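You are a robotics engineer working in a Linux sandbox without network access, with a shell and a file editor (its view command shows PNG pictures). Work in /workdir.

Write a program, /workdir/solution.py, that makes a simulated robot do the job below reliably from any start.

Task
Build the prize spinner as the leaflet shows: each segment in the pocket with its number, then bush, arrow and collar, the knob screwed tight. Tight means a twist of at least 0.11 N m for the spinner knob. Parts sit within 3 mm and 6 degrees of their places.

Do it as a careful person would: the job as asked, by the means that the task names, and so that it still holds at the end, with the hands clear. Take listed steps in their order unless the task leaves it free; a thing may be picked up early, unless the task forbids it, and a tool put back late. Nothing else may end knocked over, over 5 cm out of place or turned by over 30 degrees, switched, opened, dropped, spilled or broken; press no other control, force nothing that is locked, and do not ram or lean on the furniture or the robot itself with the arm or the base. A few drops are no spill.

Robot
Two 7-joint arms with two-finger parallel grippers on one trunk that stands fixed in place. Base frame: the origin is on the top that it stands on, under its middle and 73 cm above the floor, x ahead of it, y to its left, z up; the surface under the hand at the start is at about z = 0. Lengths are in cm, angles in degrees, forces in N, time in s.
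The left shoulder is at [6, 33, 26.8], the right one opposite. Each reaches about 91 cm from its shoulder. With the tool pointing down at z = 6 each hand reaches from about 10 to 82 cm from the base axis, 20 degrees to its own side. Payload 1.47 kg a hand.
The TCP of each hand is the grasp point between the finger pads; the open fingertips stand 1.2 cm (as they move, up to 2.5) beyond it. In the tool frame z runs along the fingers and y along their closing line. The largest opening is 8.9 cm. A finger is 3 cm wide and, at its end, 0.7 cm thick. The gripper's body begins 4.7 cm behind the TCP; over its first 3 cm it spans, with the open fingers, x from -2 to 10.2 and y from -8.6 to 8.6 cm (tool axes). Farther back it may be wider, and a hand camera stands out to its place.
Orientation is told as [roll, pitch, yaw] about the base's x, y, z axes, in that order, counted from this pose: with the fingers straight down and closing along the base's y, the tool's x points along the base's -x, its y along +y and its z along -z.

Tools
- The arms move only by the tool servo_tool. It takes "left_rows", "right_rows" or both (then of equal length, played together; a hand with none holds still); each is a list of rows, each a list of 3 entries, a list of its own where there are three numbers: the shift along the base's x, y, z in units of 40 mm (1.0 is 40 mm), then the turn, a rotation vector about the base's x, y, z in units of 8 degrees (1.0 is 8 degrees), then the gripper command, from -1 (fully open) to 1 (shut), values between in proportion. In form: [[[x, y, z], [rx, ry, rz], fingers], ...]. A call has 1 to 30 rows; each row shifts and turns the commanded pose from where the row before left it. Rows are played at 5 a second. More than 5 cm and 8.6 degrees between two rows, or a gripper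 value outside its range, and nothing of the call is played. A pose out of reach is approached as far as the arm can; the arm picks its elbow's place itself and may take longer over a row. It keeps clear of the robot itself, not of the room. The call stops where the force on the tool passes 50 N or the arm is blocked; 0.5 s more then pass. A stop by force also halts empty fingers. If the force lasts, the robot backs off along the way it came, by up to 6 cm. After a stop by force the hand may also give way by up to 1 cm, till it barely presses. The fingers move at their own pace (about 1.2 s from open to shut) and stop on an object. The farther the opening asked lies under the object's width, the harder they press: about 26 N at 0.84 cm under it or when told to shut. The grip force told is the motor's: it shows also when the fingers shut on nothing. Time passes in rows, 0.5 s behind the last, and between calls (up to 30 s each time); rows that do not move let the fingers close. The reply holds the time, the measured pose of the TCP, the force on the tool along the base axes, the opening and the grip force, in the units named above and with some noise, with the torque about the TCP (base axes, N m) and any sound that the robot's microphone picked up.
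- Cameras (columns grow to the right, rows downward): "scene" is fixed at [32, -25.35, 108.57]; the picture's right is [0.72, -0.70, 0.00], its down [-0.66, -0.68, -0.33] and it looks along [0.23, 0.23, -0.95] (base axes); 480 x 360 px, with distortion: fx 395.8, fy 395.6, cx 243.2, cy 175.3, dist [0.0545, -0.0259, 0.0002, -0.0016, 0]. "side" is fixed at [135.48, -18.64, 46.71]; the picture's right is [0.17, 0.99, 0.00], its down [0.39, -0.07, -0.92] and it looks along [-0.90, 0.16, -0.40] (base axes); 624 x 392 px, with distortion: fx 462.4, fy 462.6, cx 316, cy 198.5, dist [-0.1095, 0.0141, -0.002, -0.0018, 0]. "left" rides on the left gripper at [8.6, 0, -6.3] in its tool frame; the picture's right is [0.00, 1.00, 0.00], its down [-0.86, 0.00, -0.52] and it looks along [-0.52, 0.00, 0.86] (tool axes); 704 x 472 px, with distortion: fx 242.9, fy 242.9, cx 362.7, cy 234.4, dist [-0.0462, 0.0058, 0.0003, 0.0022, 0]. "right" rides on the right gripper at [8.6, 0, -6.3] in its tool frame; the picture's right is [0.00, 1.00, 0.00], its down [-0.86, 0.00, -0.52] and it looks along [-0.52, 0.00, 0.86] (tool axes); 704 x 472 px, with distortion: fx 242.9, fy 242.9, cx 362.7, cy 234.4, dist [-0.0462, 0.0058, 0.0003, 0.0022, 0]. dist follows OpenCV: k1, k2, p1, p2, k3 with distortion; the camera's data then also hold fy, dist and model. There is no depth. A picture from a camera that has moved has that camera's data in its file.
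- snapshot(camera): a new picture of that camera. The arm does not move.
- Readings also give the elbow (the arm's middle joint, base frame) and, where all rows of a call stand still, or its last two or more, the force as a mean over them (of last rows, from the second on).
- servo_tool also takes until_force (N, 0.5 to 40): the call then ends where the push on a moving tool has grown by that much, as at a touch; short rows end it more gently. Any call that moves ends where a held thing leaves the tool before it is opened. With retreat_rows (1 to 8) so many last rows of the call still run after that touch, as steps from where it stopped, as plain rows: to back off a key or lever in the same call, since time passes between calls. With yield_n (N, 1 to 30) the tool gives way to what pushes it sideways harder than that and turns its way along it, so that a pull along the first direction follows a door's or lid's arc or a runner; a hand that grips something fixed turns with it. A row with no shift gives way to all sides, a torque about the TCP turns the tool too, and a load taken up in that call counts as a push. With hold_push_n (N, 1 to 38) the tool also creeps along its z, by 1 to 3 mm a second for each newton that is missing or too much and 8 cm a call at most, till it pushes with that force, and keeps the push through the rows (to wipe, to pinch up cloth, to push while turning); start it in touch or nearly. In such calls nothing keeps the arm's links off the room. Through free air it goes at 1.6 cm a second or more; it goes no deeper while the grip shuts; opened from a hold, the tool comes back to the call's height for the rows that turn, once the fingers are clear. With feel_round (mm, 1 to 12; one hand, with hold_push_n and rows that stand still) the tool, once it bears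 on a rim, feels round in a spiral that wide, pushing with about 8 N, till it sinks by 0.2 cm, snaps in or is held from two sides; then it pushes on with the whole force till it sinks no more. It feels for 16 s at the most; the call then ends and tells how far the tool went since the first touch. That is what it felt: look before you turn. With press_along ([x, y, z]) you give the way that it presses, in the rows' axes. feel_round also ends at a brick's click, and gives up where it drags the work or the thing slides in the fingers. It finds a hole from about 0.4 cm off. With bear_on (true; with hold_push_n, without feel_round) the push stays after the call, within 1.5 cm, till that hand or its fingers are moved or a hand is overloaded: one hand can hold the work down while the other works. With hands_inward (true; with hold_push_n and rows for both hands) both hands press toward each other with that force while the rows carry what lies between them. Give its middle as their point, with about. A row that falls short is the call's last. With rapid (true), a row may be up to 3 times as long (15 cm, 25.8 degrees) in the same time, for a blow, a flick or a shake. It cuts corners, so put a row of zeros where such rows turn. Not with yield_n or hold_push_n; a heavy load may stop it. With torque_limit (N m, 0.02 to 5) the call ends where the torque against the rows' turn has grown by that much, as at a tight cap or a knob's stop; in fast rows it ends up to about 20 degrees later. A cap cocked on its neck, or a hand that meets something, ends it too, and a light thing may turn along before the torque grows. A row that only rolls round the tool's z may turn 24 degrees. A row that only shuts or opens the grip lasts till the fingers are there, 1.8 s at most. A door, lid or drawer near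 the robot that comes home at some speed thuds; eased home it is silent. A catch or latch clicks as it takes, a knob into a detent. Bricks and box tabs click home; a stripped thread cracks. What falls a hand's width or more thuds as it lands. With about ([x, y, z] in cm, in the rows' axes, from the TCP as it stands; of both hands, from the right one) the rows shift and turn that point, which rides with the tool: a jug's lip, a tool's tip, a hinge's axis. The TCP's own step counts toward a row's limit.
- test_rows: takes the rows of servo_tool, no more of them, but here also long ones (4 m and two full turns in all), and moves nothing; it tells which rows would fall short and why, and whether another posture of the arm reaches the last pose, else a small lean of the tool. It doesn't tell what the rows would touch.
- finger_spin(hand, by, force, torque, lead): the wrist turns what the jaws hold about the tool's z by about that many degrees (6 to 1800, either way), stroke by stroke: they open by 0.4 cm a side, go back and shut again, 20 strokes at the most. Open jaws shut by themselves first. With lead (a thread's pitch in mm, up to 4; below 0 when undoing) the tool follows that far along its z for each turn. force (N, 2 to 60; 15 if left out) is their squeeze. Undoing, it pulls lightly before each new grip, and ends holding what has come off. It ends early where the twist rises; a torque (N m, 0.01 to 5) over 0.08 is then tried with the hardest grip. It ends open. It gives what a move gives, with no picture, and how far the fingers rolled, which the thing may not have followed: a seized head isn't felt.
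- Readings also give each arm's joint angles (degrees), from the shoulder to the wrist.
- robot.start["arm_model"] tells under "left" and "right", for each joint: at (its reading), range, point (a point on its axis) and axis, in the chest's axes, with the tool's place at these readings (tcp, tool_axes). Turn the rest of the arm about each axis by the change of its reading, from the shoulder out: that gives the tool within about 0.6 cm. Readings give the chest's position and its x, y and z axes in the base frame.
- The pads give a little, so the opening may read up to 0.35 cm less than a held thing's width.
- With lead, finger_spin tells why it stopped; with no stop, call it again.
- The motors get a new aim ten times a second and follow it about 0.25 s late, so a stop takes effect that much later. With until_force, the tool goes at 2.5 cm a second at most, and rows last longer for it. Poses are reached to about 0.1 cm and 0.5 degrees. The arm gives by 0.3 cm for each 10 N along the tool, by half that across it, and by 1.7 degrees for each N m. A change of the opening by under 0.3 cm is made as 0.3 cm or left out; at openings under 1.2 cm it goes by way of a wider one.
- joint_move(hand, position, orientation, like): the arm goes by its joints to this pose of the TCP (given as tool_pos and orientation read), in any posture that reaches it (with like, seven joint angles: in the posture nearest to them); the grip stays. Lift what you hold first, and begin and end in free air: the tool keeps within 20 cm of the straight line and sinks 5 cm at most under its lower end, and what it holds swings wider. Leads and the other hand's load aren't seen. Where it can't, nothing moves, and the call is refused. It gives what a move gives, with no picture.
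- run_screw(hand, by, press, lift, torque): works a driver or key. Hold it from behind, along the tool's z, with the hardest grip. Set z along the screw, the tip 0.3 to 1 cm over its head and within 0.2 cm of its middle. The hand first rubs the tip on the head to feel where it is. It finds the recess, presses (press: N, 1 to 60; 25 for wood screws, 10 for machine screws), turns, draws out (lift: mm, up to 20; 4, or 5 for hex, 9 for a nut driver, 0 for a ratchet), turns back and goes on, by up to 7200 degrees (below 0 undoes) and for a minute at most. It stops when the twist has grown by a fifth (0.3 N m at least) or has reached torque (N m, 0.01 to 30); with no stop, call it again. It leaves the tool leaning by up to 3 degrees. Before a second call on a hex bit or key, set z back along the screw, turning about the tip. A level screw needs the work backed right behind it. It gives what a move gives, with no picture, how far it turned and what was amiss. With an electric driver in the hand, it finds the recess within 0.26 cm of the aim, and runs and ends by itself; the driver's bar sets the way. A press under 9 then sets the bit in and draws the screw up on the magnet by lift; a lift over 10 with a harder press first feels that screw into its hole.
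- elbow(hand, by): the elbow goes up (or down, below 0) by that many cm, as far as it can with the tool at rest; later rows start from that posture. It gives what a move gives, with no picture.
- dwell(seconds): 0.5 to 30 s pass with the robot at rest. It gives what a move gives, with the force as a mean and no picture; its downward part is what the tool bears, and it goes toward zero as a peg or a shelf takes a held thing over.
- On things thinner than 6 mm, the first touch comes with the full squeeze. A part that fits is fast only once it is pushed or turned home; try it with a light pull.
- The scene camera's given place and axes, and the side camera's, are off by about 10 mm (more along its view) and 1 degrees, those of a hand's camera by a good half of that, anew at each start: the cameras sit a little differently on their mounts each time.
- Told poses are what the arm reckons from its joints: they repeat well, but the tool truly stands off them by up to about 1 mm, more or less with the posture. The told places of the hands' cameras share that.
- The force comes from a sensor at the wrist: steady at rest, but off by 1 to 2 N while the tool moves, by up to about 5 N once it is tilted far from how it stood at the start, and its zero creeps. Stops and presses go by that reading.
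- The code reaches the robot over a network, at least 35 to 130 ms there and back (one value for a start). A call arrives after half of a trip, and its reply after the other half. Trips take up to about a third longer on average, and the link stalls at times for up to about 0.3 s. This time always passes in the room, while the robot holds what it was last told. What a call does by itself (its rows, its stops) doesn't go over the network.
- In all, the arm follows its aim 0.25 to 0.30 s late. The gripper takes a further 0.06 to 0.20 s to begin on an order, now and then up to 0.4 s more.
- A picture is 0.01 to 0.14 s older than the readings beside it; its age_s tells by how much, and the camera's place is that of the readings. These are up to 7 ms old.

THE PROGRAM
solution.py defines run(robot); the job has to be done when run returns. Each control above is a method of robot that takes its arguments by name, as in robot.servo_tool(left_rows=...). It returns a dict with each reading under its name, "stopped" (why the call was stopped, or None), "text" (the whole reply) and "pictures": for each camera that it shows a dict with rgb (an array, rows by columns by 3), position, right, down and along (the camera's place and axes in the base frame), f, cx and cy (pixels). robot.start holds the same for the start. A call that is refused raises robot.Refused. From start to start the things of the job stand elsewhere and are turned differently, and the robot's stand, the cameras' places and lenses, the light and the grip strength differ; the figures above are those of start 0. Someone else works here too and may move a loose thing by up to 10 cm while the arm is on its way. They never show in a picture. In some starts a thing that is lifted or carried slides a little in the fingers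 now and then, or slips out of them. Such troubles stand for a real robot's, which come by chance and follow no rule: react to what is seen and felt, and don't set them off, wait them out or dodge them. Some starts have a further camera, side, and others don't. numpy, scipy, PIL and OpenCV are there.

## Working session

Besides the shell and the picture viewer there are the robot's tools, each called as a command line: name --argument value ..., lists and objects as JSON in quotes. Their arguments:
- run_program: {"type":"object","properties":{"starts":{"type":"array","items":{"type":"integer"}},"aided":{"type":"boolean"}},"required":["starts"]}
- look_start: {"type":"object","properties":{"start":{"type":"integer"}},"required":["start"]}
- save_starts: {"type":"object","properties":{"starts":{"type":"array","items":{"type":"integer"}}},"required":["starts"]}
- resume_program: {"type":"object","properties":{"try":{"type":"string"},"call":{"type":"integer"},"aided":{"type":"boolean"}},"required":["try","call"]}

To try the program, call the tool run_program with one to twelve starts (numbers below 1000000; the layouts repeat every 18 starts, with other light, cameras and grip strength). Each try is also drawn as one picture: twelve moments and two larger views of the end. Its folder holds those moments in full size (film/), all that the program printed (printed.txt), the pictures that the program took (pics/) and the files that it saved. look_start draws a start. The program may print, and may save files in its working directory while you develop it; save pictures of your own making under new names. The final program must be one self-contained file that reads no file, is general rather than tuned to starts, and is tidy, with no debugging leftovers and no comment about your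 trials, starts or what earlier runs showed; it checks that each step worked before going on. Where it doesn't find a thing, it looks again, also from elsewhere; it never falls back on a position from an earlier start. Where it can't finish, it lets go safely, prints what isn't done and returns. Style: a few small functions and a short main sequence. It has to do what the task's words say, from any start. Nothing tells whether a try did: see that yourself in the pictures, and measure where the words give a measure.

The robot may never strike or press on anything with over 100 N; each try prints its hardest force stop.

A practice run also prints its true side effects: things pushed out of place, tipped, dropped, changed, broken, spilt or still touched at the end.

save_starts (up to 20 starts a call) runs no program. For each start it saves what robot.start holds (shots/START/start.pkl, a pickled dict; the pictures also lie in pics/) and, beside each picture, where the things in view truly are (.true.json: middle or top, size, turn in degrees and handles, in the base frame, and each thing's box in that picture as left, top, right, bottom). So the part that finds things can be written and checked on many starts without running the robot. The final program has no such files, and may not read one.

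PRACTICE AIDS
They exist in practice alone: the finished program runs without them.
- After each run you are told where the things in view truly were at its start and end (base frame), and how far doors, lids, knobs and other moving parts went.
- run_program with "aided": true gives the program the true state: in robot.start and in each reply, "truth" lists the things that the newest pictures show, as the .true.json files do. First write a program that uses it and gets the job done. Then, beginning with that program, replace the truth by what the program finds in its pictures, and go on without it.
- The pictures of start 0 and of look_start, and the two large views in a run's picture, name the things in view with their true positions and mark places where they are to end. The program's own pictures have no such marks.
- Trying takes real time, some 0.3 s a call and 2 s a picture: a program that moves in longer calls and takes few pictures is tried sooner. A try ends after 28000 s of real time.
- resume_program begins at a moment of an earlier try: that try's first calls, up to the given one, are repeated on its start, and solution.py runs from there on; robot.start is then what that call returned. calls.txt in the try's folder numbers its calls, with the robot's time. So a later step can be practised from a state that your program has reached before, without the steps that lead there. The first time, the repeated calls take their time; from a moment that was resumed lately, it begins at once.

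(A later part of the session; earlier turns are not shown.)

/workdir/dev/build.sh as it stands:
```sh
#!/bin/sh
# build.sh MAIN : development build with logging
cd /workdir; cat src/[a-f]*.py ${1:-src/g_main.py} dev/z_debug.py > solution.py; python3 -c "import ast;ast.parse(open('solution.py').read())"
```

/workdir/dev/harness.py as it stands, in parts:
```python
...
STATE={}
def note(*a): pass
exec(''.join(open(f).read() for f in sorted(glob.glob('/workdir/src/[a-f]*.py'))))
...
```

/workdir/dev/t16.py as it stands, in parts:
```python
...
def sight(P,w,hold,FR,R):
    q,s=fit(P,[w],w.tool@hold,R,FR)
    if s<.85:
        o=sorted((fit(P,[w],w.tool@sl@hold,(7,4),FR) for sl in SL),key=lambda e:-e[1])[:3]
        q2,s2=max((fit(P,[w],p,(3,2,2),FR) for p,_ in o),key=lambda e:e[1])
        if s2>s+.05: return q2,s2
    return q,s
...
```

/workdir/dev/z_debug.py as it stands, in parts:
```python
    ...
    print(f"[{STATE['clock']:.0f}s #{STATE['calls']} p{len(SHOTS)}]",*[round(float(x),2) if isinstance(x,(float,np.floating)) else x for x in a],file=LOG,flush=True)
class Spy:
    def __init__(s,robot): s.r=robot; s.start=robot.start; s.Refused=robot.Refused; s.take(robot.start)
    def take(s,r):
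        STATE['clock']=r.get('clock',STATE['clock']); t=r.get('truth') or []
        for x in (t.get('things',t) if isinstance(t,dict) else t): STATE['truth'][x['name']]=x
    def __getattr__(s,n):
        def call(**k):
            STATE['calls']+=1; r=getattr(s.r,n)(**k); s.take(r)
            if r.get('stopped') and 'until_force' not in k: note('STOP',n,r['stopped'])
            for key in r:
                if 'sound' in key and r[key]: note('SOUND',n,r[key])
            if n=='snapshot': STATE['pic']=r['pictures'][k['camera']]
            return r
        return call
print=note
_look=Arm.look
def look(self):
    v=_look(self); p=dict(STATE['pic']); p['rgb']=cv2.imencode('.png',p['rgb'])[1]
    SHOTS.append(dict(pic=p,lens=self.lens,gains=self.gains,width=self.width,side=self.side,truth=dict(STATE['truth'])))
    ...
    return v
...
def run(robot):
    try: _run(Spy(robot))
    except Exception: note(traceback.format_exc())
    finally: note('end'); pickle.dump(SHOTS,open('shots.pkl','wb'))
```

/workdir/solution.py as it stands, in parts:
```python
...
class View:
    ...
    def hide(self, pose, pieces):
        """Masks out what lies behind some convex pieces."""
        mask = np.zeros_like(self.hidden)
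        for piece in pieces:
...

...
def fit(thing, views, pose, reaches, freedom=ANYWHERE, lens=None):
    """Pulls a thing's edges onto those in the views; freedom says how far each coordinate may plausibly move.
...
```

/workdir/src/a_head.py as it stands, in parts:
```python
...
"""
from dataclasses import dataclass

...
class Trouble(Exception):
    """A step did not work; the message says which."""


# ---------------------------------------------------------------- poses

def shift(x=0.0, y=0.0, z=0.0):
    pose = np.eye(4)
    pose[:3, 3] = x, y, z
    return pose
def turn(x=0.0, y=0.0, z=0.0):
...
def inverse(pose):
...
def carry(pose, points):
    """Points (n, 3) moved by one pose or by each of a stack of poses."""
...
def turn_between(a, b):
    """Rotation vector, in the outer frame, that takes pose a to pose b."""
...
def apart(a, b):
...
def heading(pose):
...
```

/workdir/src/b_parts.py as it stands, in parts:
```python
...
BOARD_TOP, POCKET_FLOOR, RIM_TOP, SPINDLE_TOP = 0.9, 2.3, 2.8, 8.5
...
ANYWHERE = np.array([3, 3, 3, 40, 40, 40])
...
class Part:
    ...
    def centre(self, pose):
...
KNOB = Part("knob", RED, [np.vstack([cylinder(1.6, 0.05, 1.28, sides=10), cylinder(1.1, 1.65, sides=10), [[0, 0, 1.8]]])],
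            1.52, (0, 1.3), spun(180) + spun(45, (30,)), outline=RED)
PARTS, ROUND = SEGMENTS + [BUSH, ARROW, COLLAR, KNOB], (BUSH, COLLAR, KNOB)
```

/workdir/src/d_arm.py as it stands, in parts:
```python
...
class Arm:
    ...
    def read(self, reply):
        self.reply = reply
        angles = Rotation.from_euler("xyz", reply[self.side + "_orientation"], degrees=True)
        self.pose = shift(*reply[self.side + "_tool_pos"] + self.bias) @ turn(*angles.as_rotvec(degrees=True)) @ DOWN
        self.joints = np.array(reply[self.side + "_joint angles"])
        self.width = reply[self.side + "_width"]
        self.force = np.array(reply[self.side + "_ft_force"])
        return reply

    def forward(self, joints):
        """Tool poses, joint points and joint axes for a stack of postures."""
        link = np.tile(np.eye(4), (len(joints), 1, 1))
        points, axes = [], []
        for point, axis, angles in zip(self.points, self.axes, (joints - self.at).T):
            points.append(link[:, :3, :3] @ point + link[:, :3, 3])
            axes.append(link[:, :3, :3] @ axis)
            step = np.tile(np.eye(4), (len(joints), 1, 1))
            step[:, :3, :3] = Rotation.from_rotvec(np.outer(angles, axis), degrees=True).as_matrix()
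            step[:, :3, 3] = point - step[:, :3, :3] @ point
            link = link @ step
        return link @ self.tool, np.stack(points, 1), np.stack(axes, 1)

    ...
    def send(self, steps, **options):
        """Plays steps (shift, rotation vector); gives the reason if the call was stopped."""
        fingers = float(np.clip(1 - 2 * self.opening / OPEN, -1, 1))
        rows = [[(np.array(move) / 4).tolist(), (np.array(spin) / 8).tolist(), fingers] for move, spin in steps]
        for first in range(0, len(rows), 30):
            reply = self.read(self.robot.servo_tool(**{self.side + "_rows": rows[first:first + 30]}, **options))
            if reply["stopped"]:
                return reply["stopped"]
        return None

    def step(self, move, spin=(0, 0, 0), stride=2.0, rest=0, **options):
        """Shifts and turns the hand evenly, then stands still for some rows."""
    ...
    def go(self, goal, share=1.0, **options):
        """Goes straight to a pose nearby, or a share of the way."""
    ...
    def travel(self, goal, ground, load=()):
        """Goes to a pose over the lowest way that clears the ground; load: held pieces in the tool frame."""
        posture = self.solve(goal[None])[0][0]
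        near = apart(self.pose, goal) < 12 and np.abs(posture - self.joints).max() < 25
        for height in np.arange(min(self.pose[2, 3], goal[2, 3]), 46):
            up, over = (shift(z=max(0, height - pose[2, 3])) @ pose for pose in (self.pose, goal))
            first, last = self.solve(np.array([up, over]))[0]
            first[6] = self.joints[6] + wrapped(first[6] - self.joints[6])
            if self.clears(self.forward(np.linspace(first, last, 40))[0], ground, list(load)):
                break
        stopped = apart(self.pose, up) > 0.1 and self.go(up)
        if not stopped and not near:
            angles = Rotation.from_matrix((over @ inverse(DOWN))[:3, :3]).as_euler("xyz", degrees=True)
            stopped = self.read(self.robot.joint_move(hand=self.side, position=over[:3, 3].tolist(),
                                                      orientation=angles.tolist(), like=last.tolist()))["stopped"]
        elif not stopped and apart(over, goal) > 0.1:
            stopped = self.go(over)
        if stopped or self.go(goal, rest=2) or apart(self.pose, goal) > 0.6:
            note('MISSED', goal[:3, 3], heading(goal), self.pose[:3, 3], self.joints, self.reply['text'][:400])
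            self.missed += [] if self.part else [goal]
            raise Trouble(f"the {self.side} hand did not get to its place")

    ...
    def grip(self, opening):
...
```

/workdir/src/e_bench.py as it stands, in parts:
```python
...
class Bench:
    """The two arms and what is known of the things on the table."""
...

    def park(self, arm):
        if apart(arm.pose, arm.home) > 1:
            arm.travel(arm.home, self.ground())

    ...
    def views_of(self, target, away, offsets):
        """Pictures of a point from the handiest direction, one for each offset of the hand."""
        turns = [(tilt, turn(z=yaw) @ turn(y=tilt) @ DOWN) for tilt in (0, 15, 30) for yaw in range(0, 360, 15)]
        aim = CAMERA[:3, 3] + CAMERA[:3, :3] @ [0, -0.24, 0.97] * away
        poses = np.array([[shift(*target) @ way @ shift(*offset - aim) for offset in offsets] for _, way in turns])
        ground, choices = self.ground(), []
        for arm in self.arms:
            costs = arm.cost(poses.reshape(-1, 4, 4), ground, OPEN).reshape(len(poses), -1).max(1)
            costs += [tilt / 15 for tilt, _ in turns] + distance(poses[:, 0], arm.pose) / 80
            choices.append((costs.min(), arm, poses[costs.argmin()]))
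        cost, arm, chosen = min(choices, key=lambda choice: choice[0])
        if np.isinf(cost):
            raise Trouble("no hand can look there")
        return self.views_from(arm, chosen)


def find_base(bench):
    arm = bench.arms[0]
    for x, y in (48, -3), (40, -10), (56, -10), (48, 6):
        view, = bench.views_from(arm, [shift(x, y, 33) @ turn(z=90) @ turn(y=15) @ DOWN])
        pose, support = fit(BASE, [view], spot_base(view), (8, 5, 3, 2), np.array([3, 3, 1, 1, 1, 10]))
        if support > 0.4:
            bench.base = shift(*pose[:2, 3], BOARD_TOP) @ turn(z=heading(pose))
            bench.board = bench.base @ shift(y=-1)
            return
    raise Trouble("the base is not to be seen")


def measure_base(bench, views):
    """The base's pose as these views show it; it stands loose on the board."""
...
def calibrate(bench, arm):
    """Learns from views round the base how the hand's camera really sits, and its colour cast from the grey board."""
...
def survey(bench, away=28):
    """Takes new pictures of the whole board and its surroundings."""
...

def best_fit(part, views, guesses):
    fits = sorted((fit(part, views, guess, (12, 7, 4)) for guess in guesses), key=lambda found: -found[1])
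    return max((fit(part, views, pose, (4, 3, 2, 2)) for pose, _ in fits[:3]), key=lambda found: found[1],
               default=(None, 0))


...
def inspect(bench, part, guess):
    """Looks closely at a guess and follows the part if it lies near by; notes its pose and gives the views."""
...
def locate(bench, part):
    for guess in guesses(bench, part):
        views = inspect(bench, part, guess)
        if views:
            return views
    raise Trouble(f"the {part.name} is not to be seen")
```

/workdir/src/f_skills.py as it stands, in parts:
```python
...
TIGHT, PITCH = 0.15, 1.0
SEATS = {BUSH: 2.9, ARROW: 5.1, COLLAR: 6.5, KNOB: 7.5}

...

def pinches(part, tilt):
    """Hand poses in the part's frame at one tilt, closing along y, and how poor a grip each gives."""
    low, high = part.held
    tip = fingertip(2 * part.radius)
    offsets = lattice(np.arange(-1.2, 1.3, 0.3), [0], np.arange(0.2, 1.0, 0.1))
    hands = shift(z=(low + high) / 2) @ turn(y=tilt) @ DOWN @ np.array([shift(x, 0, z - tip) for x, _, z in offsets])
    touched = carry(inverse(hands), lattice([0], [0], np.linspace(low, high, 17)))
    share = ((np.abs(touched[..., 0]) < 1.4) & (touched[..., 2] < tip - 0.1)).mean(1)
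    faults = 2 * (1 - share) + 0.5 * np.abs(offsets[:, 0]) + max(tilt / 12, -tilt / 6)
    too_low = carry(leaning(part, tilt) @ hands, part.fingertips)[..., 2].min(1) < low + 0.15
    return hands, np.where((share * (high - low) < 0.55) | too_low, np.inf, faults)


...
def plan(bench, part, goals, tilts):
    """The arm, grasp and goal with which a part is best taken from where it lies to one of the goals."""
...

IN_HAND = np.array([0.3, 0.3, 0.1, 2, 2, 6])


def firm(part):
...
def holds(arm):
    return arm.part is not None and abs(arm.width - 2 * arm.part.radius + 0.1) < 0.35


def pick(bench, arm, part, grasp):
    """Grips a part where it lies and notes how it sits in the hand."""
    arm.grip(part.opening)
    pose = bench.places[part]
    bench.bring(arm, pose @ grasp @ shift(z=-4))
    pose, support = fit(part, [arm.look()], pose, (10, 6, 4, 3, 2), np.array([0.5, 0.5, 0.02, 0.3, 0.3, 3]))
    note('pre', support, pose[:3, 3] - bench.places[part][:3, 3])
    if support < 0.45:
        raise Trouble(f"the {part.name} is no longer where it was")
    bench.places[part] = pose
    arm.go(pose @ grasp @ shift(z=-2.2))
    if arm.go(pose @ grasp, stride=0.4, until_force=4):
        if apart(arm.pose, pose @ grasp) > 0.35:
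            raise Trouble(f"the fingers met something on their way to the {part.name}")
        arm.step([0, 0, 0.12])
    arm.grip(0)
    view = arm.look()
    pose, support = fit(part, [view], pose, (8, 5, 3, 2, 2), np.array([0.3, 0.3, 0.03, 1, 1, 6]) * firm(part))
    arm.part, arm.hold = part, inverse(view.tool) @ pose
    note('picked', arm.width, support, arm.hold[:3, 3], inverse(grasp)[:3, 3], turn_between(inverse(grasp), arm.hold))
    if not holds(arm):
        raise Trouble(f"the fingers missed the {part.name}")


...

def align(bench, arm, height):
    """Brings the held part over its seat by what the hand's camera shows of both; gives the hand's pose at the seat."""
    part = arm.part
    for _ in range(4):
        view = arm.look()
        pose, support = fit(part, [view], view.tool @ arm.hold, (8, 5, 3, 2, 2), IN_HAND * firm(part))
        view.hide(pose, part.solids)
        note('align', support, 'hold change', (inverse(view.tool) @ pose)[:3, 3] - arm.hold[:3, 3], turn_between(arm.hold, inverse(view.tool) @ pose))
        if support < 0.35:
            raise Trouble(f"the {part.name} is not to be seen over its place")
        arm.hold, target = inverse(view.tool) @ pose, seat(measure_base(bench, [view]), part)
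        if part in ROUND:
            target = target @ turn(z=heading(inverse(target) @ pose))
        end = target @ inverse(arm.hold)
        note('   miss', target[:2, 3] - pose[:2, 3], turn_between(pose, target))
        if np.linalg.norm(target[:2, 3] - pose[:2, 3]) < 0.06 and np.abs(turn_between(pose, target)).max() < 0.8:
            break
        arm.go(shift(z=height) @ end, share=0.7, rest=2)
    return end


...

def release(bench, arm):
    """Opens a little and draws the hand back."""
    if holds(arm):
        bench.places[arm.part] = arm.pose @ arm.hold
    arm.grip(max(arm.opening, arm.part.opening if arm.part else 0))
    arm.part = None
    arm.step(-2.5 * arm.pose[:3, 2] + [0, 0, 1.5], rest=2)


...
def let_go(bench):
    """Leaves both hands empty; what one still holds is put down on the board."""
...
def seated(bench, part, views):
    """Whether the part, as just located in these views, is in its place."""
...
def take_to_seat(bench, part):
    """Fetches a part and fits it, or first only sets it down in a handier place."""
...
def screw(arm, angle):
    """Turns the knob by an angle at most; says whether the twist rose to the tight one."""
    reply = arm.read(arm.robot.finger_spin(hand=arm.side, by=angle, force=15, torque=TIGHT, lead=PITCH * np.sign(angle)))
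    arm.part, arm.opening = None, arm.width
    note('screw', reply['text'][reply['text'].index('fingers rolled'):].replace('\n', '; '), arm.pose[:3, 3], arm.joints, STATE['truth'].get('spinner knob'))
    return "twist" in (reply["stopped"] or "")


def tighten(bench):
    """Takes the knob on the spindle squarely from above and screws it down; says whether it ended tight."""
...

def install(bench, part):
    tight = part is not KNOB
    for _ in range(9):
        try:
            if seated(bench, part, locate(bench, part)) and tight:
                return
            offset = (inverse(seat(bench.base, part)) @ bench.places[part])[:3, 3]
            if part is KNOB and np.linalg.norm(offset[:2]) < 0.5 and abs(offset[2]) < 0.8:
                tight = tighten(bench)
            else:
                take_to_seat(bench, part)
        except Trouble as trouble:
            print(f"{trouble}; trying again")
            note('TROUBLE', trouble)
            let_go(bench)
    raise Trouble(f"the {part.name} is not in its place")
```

```bash
cd /workdir && grep -h -B3 "lower" runs/012_start1/log.txt | grep -A3 -B3 "lower 0.[345]" | cut -c1-150 | head -40; grep -h "lower" runs/012_start*/log.txt | awk '{$1="";$2="";$3="";print}' | tr '\n' ';' | cut -c1-2500; grep -n "blue" -A12 runs/012_start11/log.txt | head -30 | cut -c1-170
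```

```text
[364s #278 p83] align 0.81 hold change [-0.   -0.01  0.  ] [-0.11 -0.07 -0.04]
[364s #278 p83]    base 0.63 [47.84  4.42  0.94] [-0.   -0.1  -0.07]
[364s #278 p83]    miss [0.05 0.03] [ 0.17  0.09 -0.37]
[366s #279 p83] lower 0.43 [ 0.6 -0.7  1.2] True
--
[369s #284 p86] align 0.78 hold change [ 0.    0.01 -0.  ] [ 0.07  0.06 -0.  ]
[369s #284 p86]    base 0.62 [47.84  4.4   0.94] [-0.03 -0.15 -0.16]
[369s #284 p86]    miss [ 0.02 -0.02] [-0.47  0.03 -0.09]
[371s #285 p86] lower 0.47 [ 0.4 -0.8  2. ] True
--
[374s #290 p89] align 0.81 hold change [-0.01  0.01  0.  ] [0.2  0.07 0.09]
[374s #290 p89]    base 0.61 [47.85  4.39  0.94] [-0.06 -0.14 -0.22]
[374s #290 p89]    miss [-0.03 -0.01] [-0.17 -0.14 -0.33]
[376s #291 p89] lower 0.5 [ 0.5 -0.7  2. ] True
[377s #293 p90] TROUBLE the teal segment does not go into its place
[384s #297 p90] lower -0.05 [-0.7  1.   1.7] True
--
--
[470s #373 p114] align 0.81 hold change [-0.03 -0.01  0.05] [ 0.03 -0.32  0.02]
[470s #373 p114]    base 0.88 [47.91  4.24  0.89] [0.02 0.07 0.1 ]
[470s #373 p114]    miss [-0.01 -0.  ] [-0.19 -0.2   0.12]
[472s #374 p114] lower 0.44 [-0.4 -0.1  0.2] True
--
[477s #383 p119] align 0.82 hold change [-0.04  0.    0.06] [-0.59 -0.28 -0.39]
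[477s #383 p119]    base 0.88 [47.92  4.24  0.9 ] [-0.01  0.08  0.11]
[477s #383 p119]    miss [ 0.05 -0.03] [ 0.43 -0.96 -0.38]
[480s #385 p119] lower 0.34 [ 0.  -0.4  0. ] True
--
[485s #392 p123] align 0.8 hold change [-0.02 -0.    0.03] [-0.38 -0.18 -0.39]
[485s #392 p123]    base 0.88 [47.94  4.22  0.92] [ 0.01 -0.02  0.09]
--
[510s #416 p131] align 0.81 hold change [-0.04  0.    0.07] [-0.54 -0.46 -0.35]
[510s #416 p131]    base 0.88 [47.91  4.21  0.92] [0.03 0.06 0.1 ]
[510s #416 p131]    miss [ 0.05 -0.01] [ 0.15 -0.65 -0.27]
[512s #417 p131] lower 0.46 [0.  0.2 0.5] True
--
[515s #422 p134] align 0.81 hold change [-0.04  0.    0.07] [-0.82 -0.46 -0.52]
[515s #422 p134]    base 0.87 [47.91  4.25  0.89] [-0.05  0.17  0.13]
[515s #422 p134]    miss [ 0.05 -0.03] [ 0.68 -0.75 -0.67]
[517s #423 p134] lower 0.3 [-0.1  0.1  1.1] True
   lower -0.02 [-0.1 -0.3 0.3] True;   lower -0.01 [ 0.2 -0.2 0.3] True;   lower -0.23 [0.1 3.5 2.7] False;   lower -0.09 [ 0.2 -0.9 1. ] True;   lower -0.08 [ 0.1 -0.6 1. ] True;   lower -0.11 [-1. 0.8 2.1] False;   lower 0.16 [-0.4 -1.2 -1.7] True;   lower 0.17 [ 0.1 0.9 -1.1] True;   lower -0.02 [0.1 0.7 0.8] True;   lower 0.02 [ 0.4 -0.1 0.9] True;   lower 0.1 [1.3 2. 0. ] True;   lower -0.05 [-0.4 0. 0.4] True;   lower -0.13 [-0.5 -0.6 1.1] True;   lower -0.04 [-0.5 0.4 0.8] True;   lower 0.43 [ 0.6 -0.7 1.2] True;   lower 0.47 [ 0.4 -0.8 2. ] True;   lower 0.5 [ 0.5 -0.7 2. ] True;   lower -0.05 [-0.7 1. 1.7] True;   lower 0.24 [-0.1 0. 0.6] True;   lower 0.26 [-0.1 0. 0.8] True;   lower 0.44 [-0.4 -0.1 0.2] True;   lower 0.34 [ 0. -0.4 0. ] True;   lower 0.27 [-0.2 -0.1 1.3] True;   lower 0.46 [0. 0.2 0.5] True;   lower 0.3 [-0.1 0.1 1.1] True;   lower 0.29 [-0.4 0.1 0.9] True;   lower -0.21 [0. 0. 0.6] False;   lower 0.29 [-0.2 -0.1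 0.1] True;   lower 0.2 [-0.3 -0.1 0.4] True;   lower 0.52 [-0.7 0.2 -0.1] True;   lower 0.34 [-0.3 0.1 0.4] True;   lower 0.23 [-0.4 0. 0.8] True;   lower 0.36 [-0.1 0.1 -0.1] True;   lower 0.21 [-0.2 0.1 0.9] True;   lower 0.31 [-0.6 0.1 0.4] True;   lower 0.18 [-0.6 -0.1 1.2] True;   lower 0.02 [-0.1 -0.2 0.7] True;   lower -0.04 [-1. 0.1 4.6] False;   lower -0.05 [ 0. -0.1 1.4] True;   lower -0.01 [ 0.3 -0.1 1.4] True;   lower -0.13 [ 0.3 -0.3 1.5] True;   lower -0.08 [ 0.4 -0.3 1.2] True;   lower 0.34 [0.3 0.4 1.2] True;   lower 0.3 [0.5 0.4 1.3] True;   lower 0.21 [ 0.3 -0.4 1.3] True;   lower 0.71 [ 0.6 -0.2 0.9] True;   lower 0.17 [ 0.3 -0.4 1.1] True;   lower 0.35 [ 0.2 -0.7 1.4] True;   lower 0.11 [-0.1 0.1 2.4] True;   lower 0.25 [0. 0.2 1.7] True;   lower 0.2 [-0.2 0. 1. ] True;   lower -0.11 [-0.2 0. 0.9] True;   lower 0.41 [ 0.4 -0.4 0.8] True;   lower 0.48 [ 0.4 -0.5 0.7] True;   lower 0.88 [0.9 1.9 2.2] True;   lower 0.41 [0.3 0.1 1.5] True;   lower 0.14 [0.5 0. 1.8] True;   lower -0.15 [ 0.3 -0.2 0.8] False;   lower -0.05 [-0.6 -0.9 3.4] False;   lower 0.0 [ 0.6 -0.6 1.3] True;   lower -0.12 [-1.3 0.3 5.3] False;   lower 0.85 [1. 0. 0.2] True;   lower 1.02 [-0.1 -0.2 -0.9] True;   lower 0.79 [0.9 0.5 0.3] True;   lower 0.02 [0. 0.2 0.8] True;   lower 0.28 [-0.4 0.5 0. ] True;   lower 0.02 [-0.3 0.1 1. ] True;   lower -0.11 [1.3 2.6 2.2] False;   lower -0.18 [0.3 0.4 2.2] False;   lower -0.09 [ 0. -0.1 2.3] False;   lower -0.1 [-0.1 -0.3 0.7] True;   lower 0.26 [-0.5 -1.8 0.4] True;   lower 0.04 [-0.3 0.1
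29:[167s #117 p34] recognise blue segment 0.84 [77.53 10.27  0.91] 0.85
30:[167s #117 p34] plan blue segment left True tilt 10 [-0.39  0.    3.59] [54.45  4.36  2.3 ]
31-[171s #120 p35] pre 0.92 [-0.01 -0.02  0.01]
32-[176s #124 p36] picked 1.4 0.91 [-0.08  0.07  3.39] [-0.24 -0.    3.61] [ 0.34  0.49 -0.22]
33-[180s #128 p37] align 0.94 hold change [-0.16 -0.02  0.47] [ 0.61 -5.49  0.85]
34-[180s #128 p37]    base 0.85 [47.88  4.31  0.9 ] [ 0.17 -0.1   0.01]
35-[180s #128 p37]    miss [ 0.08 -0.02] [-0.32 -5.39  0.46]
36-[182s #130 p38] align 0.96 hold change [-0.   -0.01  0.01] [-0.08 -0.26 -0.03]
37-[182s #130 p38]    base 0.9 [47.9   4.34  0.87] [ 0.14 -0.14  0.02]
38-[182s #130 p38]    miss [-0.02  0.05] [-0.12 -2.19  0.47]
39-[183s #132 p39] align 0.97 hold change [-0.01  0.01  0.02] [-0.07 -0.18 -0.01]
40-[183s #132 p39]    base 0.88 [47.9   4.32  0.91] [ 0.15 -0.1   0.01]
41-[183s #132 p39]    miss [0.04 0.03] [ 0.3  -0.62 -0.03]
42-[186s #133 p39] lower -0.05 [ 0.  -0.1  1.4] True
43:[196s #142 p42] recognise blue segment 0.92 [54.41  4.39  2.33] 1.22
44-[196s #142 p42]    base 0.86 [47.91  4.37  0.9 ] [0.01 0.02 0.07]
45-[196s #142 p42] seated [-0.06  0.01  0.04] [-1.24 -0.09  0.19]
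46-[204s #147 p44] recognise orange segment 0.84 [16.82  1.19  0.84] 0.65
47-[204s #147 p44] plan orange segment left True tilt 0 [-0.    0.    3.33] [52.55 -0.26  2.3 ]
48-[209s #151 p45] pre 0.89 [-0.01  0.01  0.01]
49-[214s #155 p46] picked 1.4 0.92 [0.06 0.08 3.38] [-0.   -0.    3.33] [ 0.51  0.45 -0.08]
50-[222s #159 p47] align 0.94 hold change [ 0.08 -0.04 -0.04] [ 0.11 -0.38  0.03]
51-[222s #159 p47]    base 0.85 [47.94  4.37  0.94] [-0.01  0.08  0.04]
52-[222s #159 p47]    miss [ 0.12 -0.08] [0.7  0.17 0.19]
53-[224s #161 p48] align 0.93 hold change [ 0.01 -0.   -0.01] [ 0.03 -0.02  0.09]
54-[224s #161 p48]    base 0.85 [47.93  4.37  0.95] [-0.01  0.08  0.04]
55-[224s #161 p48]    miss [ 0.03 -0.1 ] [ 0.14 -0.25  0.28]
```

```bash
cd /workdir && python3 - <<'E'
p='src/d_arm.py'; s=open(p).read()
s=s.replace('''    def forward(self, joints):''','''    def order(self, control, **arguments):
        """Calls a control that moves the arm; gives the reason if it was stopped."""
        try:
            return self.read(getattr(self.robot, control)(**arguments))["stopped"]
        except self.robot.Refused as refusal:
            return f"refused: {refusal}"

    def forward(self, joints):''')
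s=s.replace('''        self.force = np.array(reply[self.side + "_ft_force"])
''','').replace("        self.reply = reply\n","        self.reply = reply; self.force = np.array(reply[self.side + '_ft_force']); self.torque = np.array(reply[self.side + '_torque'])  # DEV\n")
s=s.replace('''            reply = self.read(self.robot.servo_tool(**{self.side + "_rows": rows[first:first + 30]}, **options))
            if reply["stopped"]:
                return reply["stopped"]
        return None''','''            stopped = self.order("servo_tool", **{self.side + "_rows": rows[first:first + 30]}, **options)
            if stopped:
                break
        return stopped''')
s=s.replace('''            stopped = self.read(self.robot.joint_move(hand=self.side, position=over[:3, 3].tolist(),
                                                      orientation=angles.tolist(), like=last.tolist()))["stopped"]''','''            stopped = self.order("joint_move", hand=self.side, position=over[:3, 3].tolist(),
                                 orientation=angles.tolist(), like=last.tolist())''')
s=s.replace("self.joints, self.reply['text'][:400])","self.joints, stopped)")
open(p,'w').write(s)

p='src/e_bench.py'; s=open(p).read()
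s=s.replace('''    def park(self, arm):''','''    def move_base(self, pose):
        """Notes where the base, which stands loose, is now; what is on it has gone along."""
        pose = shift(*pose[:2, 3], BOARD_TOP) @ turn(z=heading(pose))
        for part, place in self.places.items():
            if apart(place, seat(self.base, part)) < 0.4:
                self.places[part] = pose @ inverse(self.base) @ place
        self.base = pose

    def park(self, arm):''')
s=s.replace('''            bench.base = shift(*pose[:2, 3], BOARD_TOP) @ turn(z=heading(pose))
            bench.board = bench.base @ shift(y=-1)
            return
''','''            return bench.move_base(pose)
''')
s=s.replace('''    bench.base = shift(*pose[:2, 3], BOARD_TOP) @ turn(z=heading(pose))
    return pose''','''    bench.move_base(pose)
    return pose''')
s=s.replace('''def best_fit(part, views, guesses):
    fits = sorted((fit(part, views, guess, (12, 7, 4)) for guess in guesses), key=lambda found: -found[1])
    return max((fit(part, views, pose, (4, 3, 2, 2)) for pose, _ in fits[:3]), key=lambda found: found[1],
               default=(None, 0))''','''def best_fit(part, views, guesses, reaches=(12, 7, 4), freedom=ANYWHERE):
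    fits = sorted((fit(part, views, guess, reaches, freedom) for guess in guesses), key=lambda found: -found[1])
    return max((fit(part, views, pose, (4, 3, 2, 2), freedom) for pose, _ in fits[:3]), key=lambda found: found[1])''')
s=s.replace('''        views = inspect(bench, part, guess)
        if views:
            return views
''','''        with suppress(Unreachable):
            if views := inspect(bench, part, guess):
                return views
''').replace('raise Trouble("no hand can look there")','raise Unreachable("no hand can look there")')
open(p,'w').write(s)

p='src/a_head.py'; s=open(p).read()
s=s.replace("from dataclasses","from contextlib import suppress\nfrom dataclasses")
s=s.replace('''says which."""
''','''says which."""


class Unreachable(Trouble):
    """No hand can get to a place."""
''')
open(p,'w').write(s)

p='src/f_skills.py'; s=open(p).read()
a=s.index("SEATS = {"); b=s.index("def pinches(")
seat=s[a:b]; s=s[:a]+"\n\n"+s[b:]
open('src/b_parts.py','a').write("@@"+seat)
t=open('src/b_parts.py').read().replace("\n\n@@","\n").replace("\n@@","\n"); open('src/b_parts.py','w').write(t)
s=s.replace('''IN_HAND = np.array([0.3, 0.3, 0.1, 2, 2, 6])
''','''IN_HAND = np.array([0.1, 0.1, 0.1, 1, 1, 2])
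SLIDES = [shift(x, 0, z + 1.7) @ turn(y=tilt) @ shift(z=-1.7) for x in (-0.3, 0, 0.3) for z in (0, 0.3, 0.6)
          for tilt in (-6, 0, 6)]
''')
s=s.replace('''    return arm.part is not None and abs(arm.width - 2 * arm.part.radius + 0.1) < 0.35''','''    return arm.part is not None and arm.width > 0.4''')
s=s.replace('''    arm.grip(0)
    view = arm.look()
''','''    arm.grip(0)
    if abs(arm.width - 2 * part.radius + 0.1) > 0.35:
        raise Trouble(f"the fingers missed the {part.name}")
    view = arm.look()
''').replace('''    if not holds(arm):
        raise Trouble(f"the fingers missed the {part.name}")
''','')
s=s.replace("turn_between(inverse(grasp), arm.hold))","turn_between(inverse(grasp), arm.hold), 'TRUE', in_tool(arm))")
a=s.index("def align("); b=s.index("def release(")
s=s[:a]+'''def sight(arm, view):
    """The held part's pose: where it was in the fingers, unless it plainly has slid."""
    part, freedom = arm.part, IN_HAND * firm(arm.part)
    pose, support = fit(part, [view], view.tool @ arm.hold, (3, 2, 2), freedom)
    first = support  # DEV
    if support < 0.85:
        slid = best_fit(part, [view], [view.tool @ slide @ arm.hold for slide in SLIDES], (7, 4), freedom)
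        pose, support = slid if slid[1] > support + 0.05 else (pose, support)
    note('align', first, support, 'hold change', (inverse(view.tool) @ pose)[:3, 3] - arm.hold[:3, 3], turn_between(arm.hold, inverse(view.tool) @ pose), 'TRUE', in_tool(arm))
    if support < 0.35:
        raise Trouble(f"the {part.name} is not to be seen over its place")
    arm.hold = inverse(view.tool) @ pose
    return pose


def align(bench, arm, height):
    """Brings the held part over its seat by what the hand's camera shows of both; gives the hand's pose at the seat."""
    part = arm.part
    for _ in range(5):
        view = arm.look()
        pose = sight(arm, view)
        view.hide(pose, part.solids)
        target = seat(measure_base(bench, [view]), part)
        if part in ROUND:
            target = target @ turn(z=heading(inverse(target) @ pose))
        end = target @ inverse(arm.hold)
        note('   miss', target[:2, 3] - pose[:2, 3], turn_between(pose, target))
        if np.linalg.norm(target[:2, 3] - pose[:2, 3]) < 0.06 and np.abs(turn_between(pose, target)).max() < 0.8:
            break
        arm.go(shift(z=height) @ end, share=0.7, rest=2)
    return end


def lower(arm, end, force):
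    """Lowers the hand straight until it touches, at last slowly; gives how far above its expected end it stopped."""
    for stride, beyond in (0.2, 0), (0.06, 0.25):
        stopped = arm.step([0, 0, min(end[2, 3] - arm.pose[2, 3] - beyond, 0)], stride=stride, until_force=force)
        note('lower', arm.pose[2, 3] - end[2, 3], arm.force, arm.torque, bool(stopped))
    return arm.pose[2, 3] - end[2, 3]


'''+s[b:]
s=s.replace('''    reply = arm.read(arm.robot.finger_spin(hand=arm.side, by=angle, force=15, torque=TIGHT, lead=PITCH * np.sign(angle)))
''','''    stopped = arm.order("finger_spin", hand=arm.side, by=angle, force=15, torque=TIGHT, lead=PITCH * np.sign(angle))
''').replace("reply['text'][reply['text'].index('fingers rolled'):]","arm.reply['text'][arm.reply['text'].find('fingers rolled'):]").replace('''(reply["stopped"] or "")''','''(stopped or "")''').replace("STATE['truth'].get('spinner knob'))","brief('spinner knob'), brief('prize spinner base'), brief('spinner arrow'))")
a=s.index("def install(")
s=s[:a]+'''def install(bench, part):
    """Works on a part until it is seen in its place and, the knob, has been felt tight."""
    tight, upset = part is not KNOB, False
    for _ in range(12):
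        try:
            if upset:
                let_go(bench)
                find_base(bench)
                upset = False
            if seated(bench, part, locate(bench, part)) and tight:
                return
            offset = (inverse(seat(bench.base, part)) @ bench.places[part])[:3, 3]
            if part is KNOB and np.linalg.norm(offset[:2]) < 0.5 and abs(offset[2]) < 0.8:
                tight = tighten(bench)
            else:
                take_to_seat(bench, part)
        except Trouble as trouble:
            print(f"{trouble}; trying again")
            upset = True
    raise Trouble(f"the {part.name} is not in its place")

'''
open(p,'w').write(s)

p='dev/z_debug.py'; s=open(p).read()
s=s.replace("class Spy:",'''def brief(name):
    t=STATE['truth'].get(name); return t and (t['centre'],t['yaw'],t['tilt'])
def true_of(part):
    t=[v for k,v in STATE['truth'].items() if part.name.split()[0] in k.split() and 'spinner' in k]; return t[0] if t else None
def in_tool(arm):
    t=true_of(arm.part); return t and (carry(inverse(arm.pose),np.array([t['centre']]))[0].round(1).tolist(),t['tilt'])
_stock=take_stock
def take_stock(bench):
    _stock(bench)
    for p in PARTS:
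        t=true_of(p)
        if t and (p not in bench.places or np.linalg.norm(p.centre(bench.places[p])-t['centre'])>1.8): note('STOCK wrong',p.name,t['centre'],bench.places.get(p,np.eye(4))[:3,3])
class Spy:''').replace("print=note","def print(*a): note('TROUBLE',*a)")
s=s.replace("finally: note('end');","finally: note('end',[(k.split()[0 if 'segment' in k else -1],*brief(k)) for k in STATE['truth'] if 'spinner' in k]);")
open(p,'w').write(s)
E
cat > src/g_main.py <<'E'

# ---------------------------------------------------------------- the job

def get_ready(bench):
    for arm in bench.arms:
        bench.park(arm)
    find_base(bench)
    bench.board = bench.base @ shift(y=-1)
    for arm in bench.arms:
        calibrate(bench, arm)
    survey(bench)
    take_stock(bench)


def run(robot):
    bench, to_do = Bench(robot), list(PARTS)
    try:
        get_ready(bench)
        while to_do:
            install(bench, to_do[0])
            to_do.pop(0)
    except Trouble as trouble:
        print(f"Giving up, as {trouble}. Not done: {', '.join(part.name for part in to_do)}.")
    with suppress(Trouble):
        let_go(bench)
    for arm in bench.arms:
        with suppress(Trouble):
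            bench.park(arm)
E
cat > dev/sum.sh <<'E'
#!/bin/sh
# sum.sh RUN : the notable lines of each log
for d in /workdir/runs/$1_start*; do echo "== $(basename $d) $(tail -1 $d/log.txt | cut -c1-22)"; grep -h "TROUBLE\|STOP\|SOUND\|MISSED\|STOCK\|Error\|Trouble:\|plan.*False\|screw.*twist" $d/log.txt | grep -v "STOP finger" | cut -c1-${2:-150} | head -${3:-14}; done
E
sed -i 's/^def note(\*a): pass/def note(*a): pass/' dev/harness.py; tail -12 src/b_parts.py; dev/build.sh && python3 dev/harness.py 0 && python3 -m pyflakes solution.py 2>&1 | head; cp -r src bak/src_b
```

```text
PARTS, ROUND = SEGMENTS + [BUSH, ARROW, COLLAR, KNOB], (BUSH, COLLAR, KNOB)

SEATS = {BUSH: 2.9, ARROW: 5.1, COLLAR: 6.5, KNOB: 7.5}


def seat(base, part):
    """The pose in which a part is to end."""
    if part in SEGMENTS:
        return base @ turn(z=90 - 45 * SEGMENTS.index(part)) @ shift(PEG_CIRCLE, 0, POCKET_FLOOR - BOARD_TOP)
    return base @ shift(z=SEATS[part] - BOARD_TOP)


0 red:l0/3 yel:l0/4 blu:l10/6 ora:l0/6 gre:l0/5 pin:l0/5 tea:l-20/9 pur:l30/8 bus:r130(w40 l90)/35>r70(w-20 l20)/17>r0/5 arr:r0/5 col:l0/7 kno:l0/8 3s
python3.13: No module named pyflakes
```

```bash
cd /workdir && python3 - <<'E'
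p='src/f_skills.py'; s=open(p).read()
s=s.replace("    arm.grip(max(arm.opening, arm.part.opening if arm.part else 0))\n","    if arm.opening == 0:\n        arm.grip(arm.width + 1.4)\n")
open(p,'w').write(s)
E
grep -n "def release" -A10 src/f_skills.py; dev/build.sh
```

```text
163:def release(bench, arm):
164-    """Opens a little and draws the hand back."""
165-    if holds(arm):
166-        bench.places[arm.part] = arm.pose @ arm.hold
167-    if arm.opening == 0:
168-        arm.grip(arm.width + 1.4)
169-    arm.part = None
170-    arm.step(-2.5 * arm.pose[:3, 2] + [0, 0, 1.5], rest=2)
171-
172-
173-def set_down(bench, arm, goal):
```

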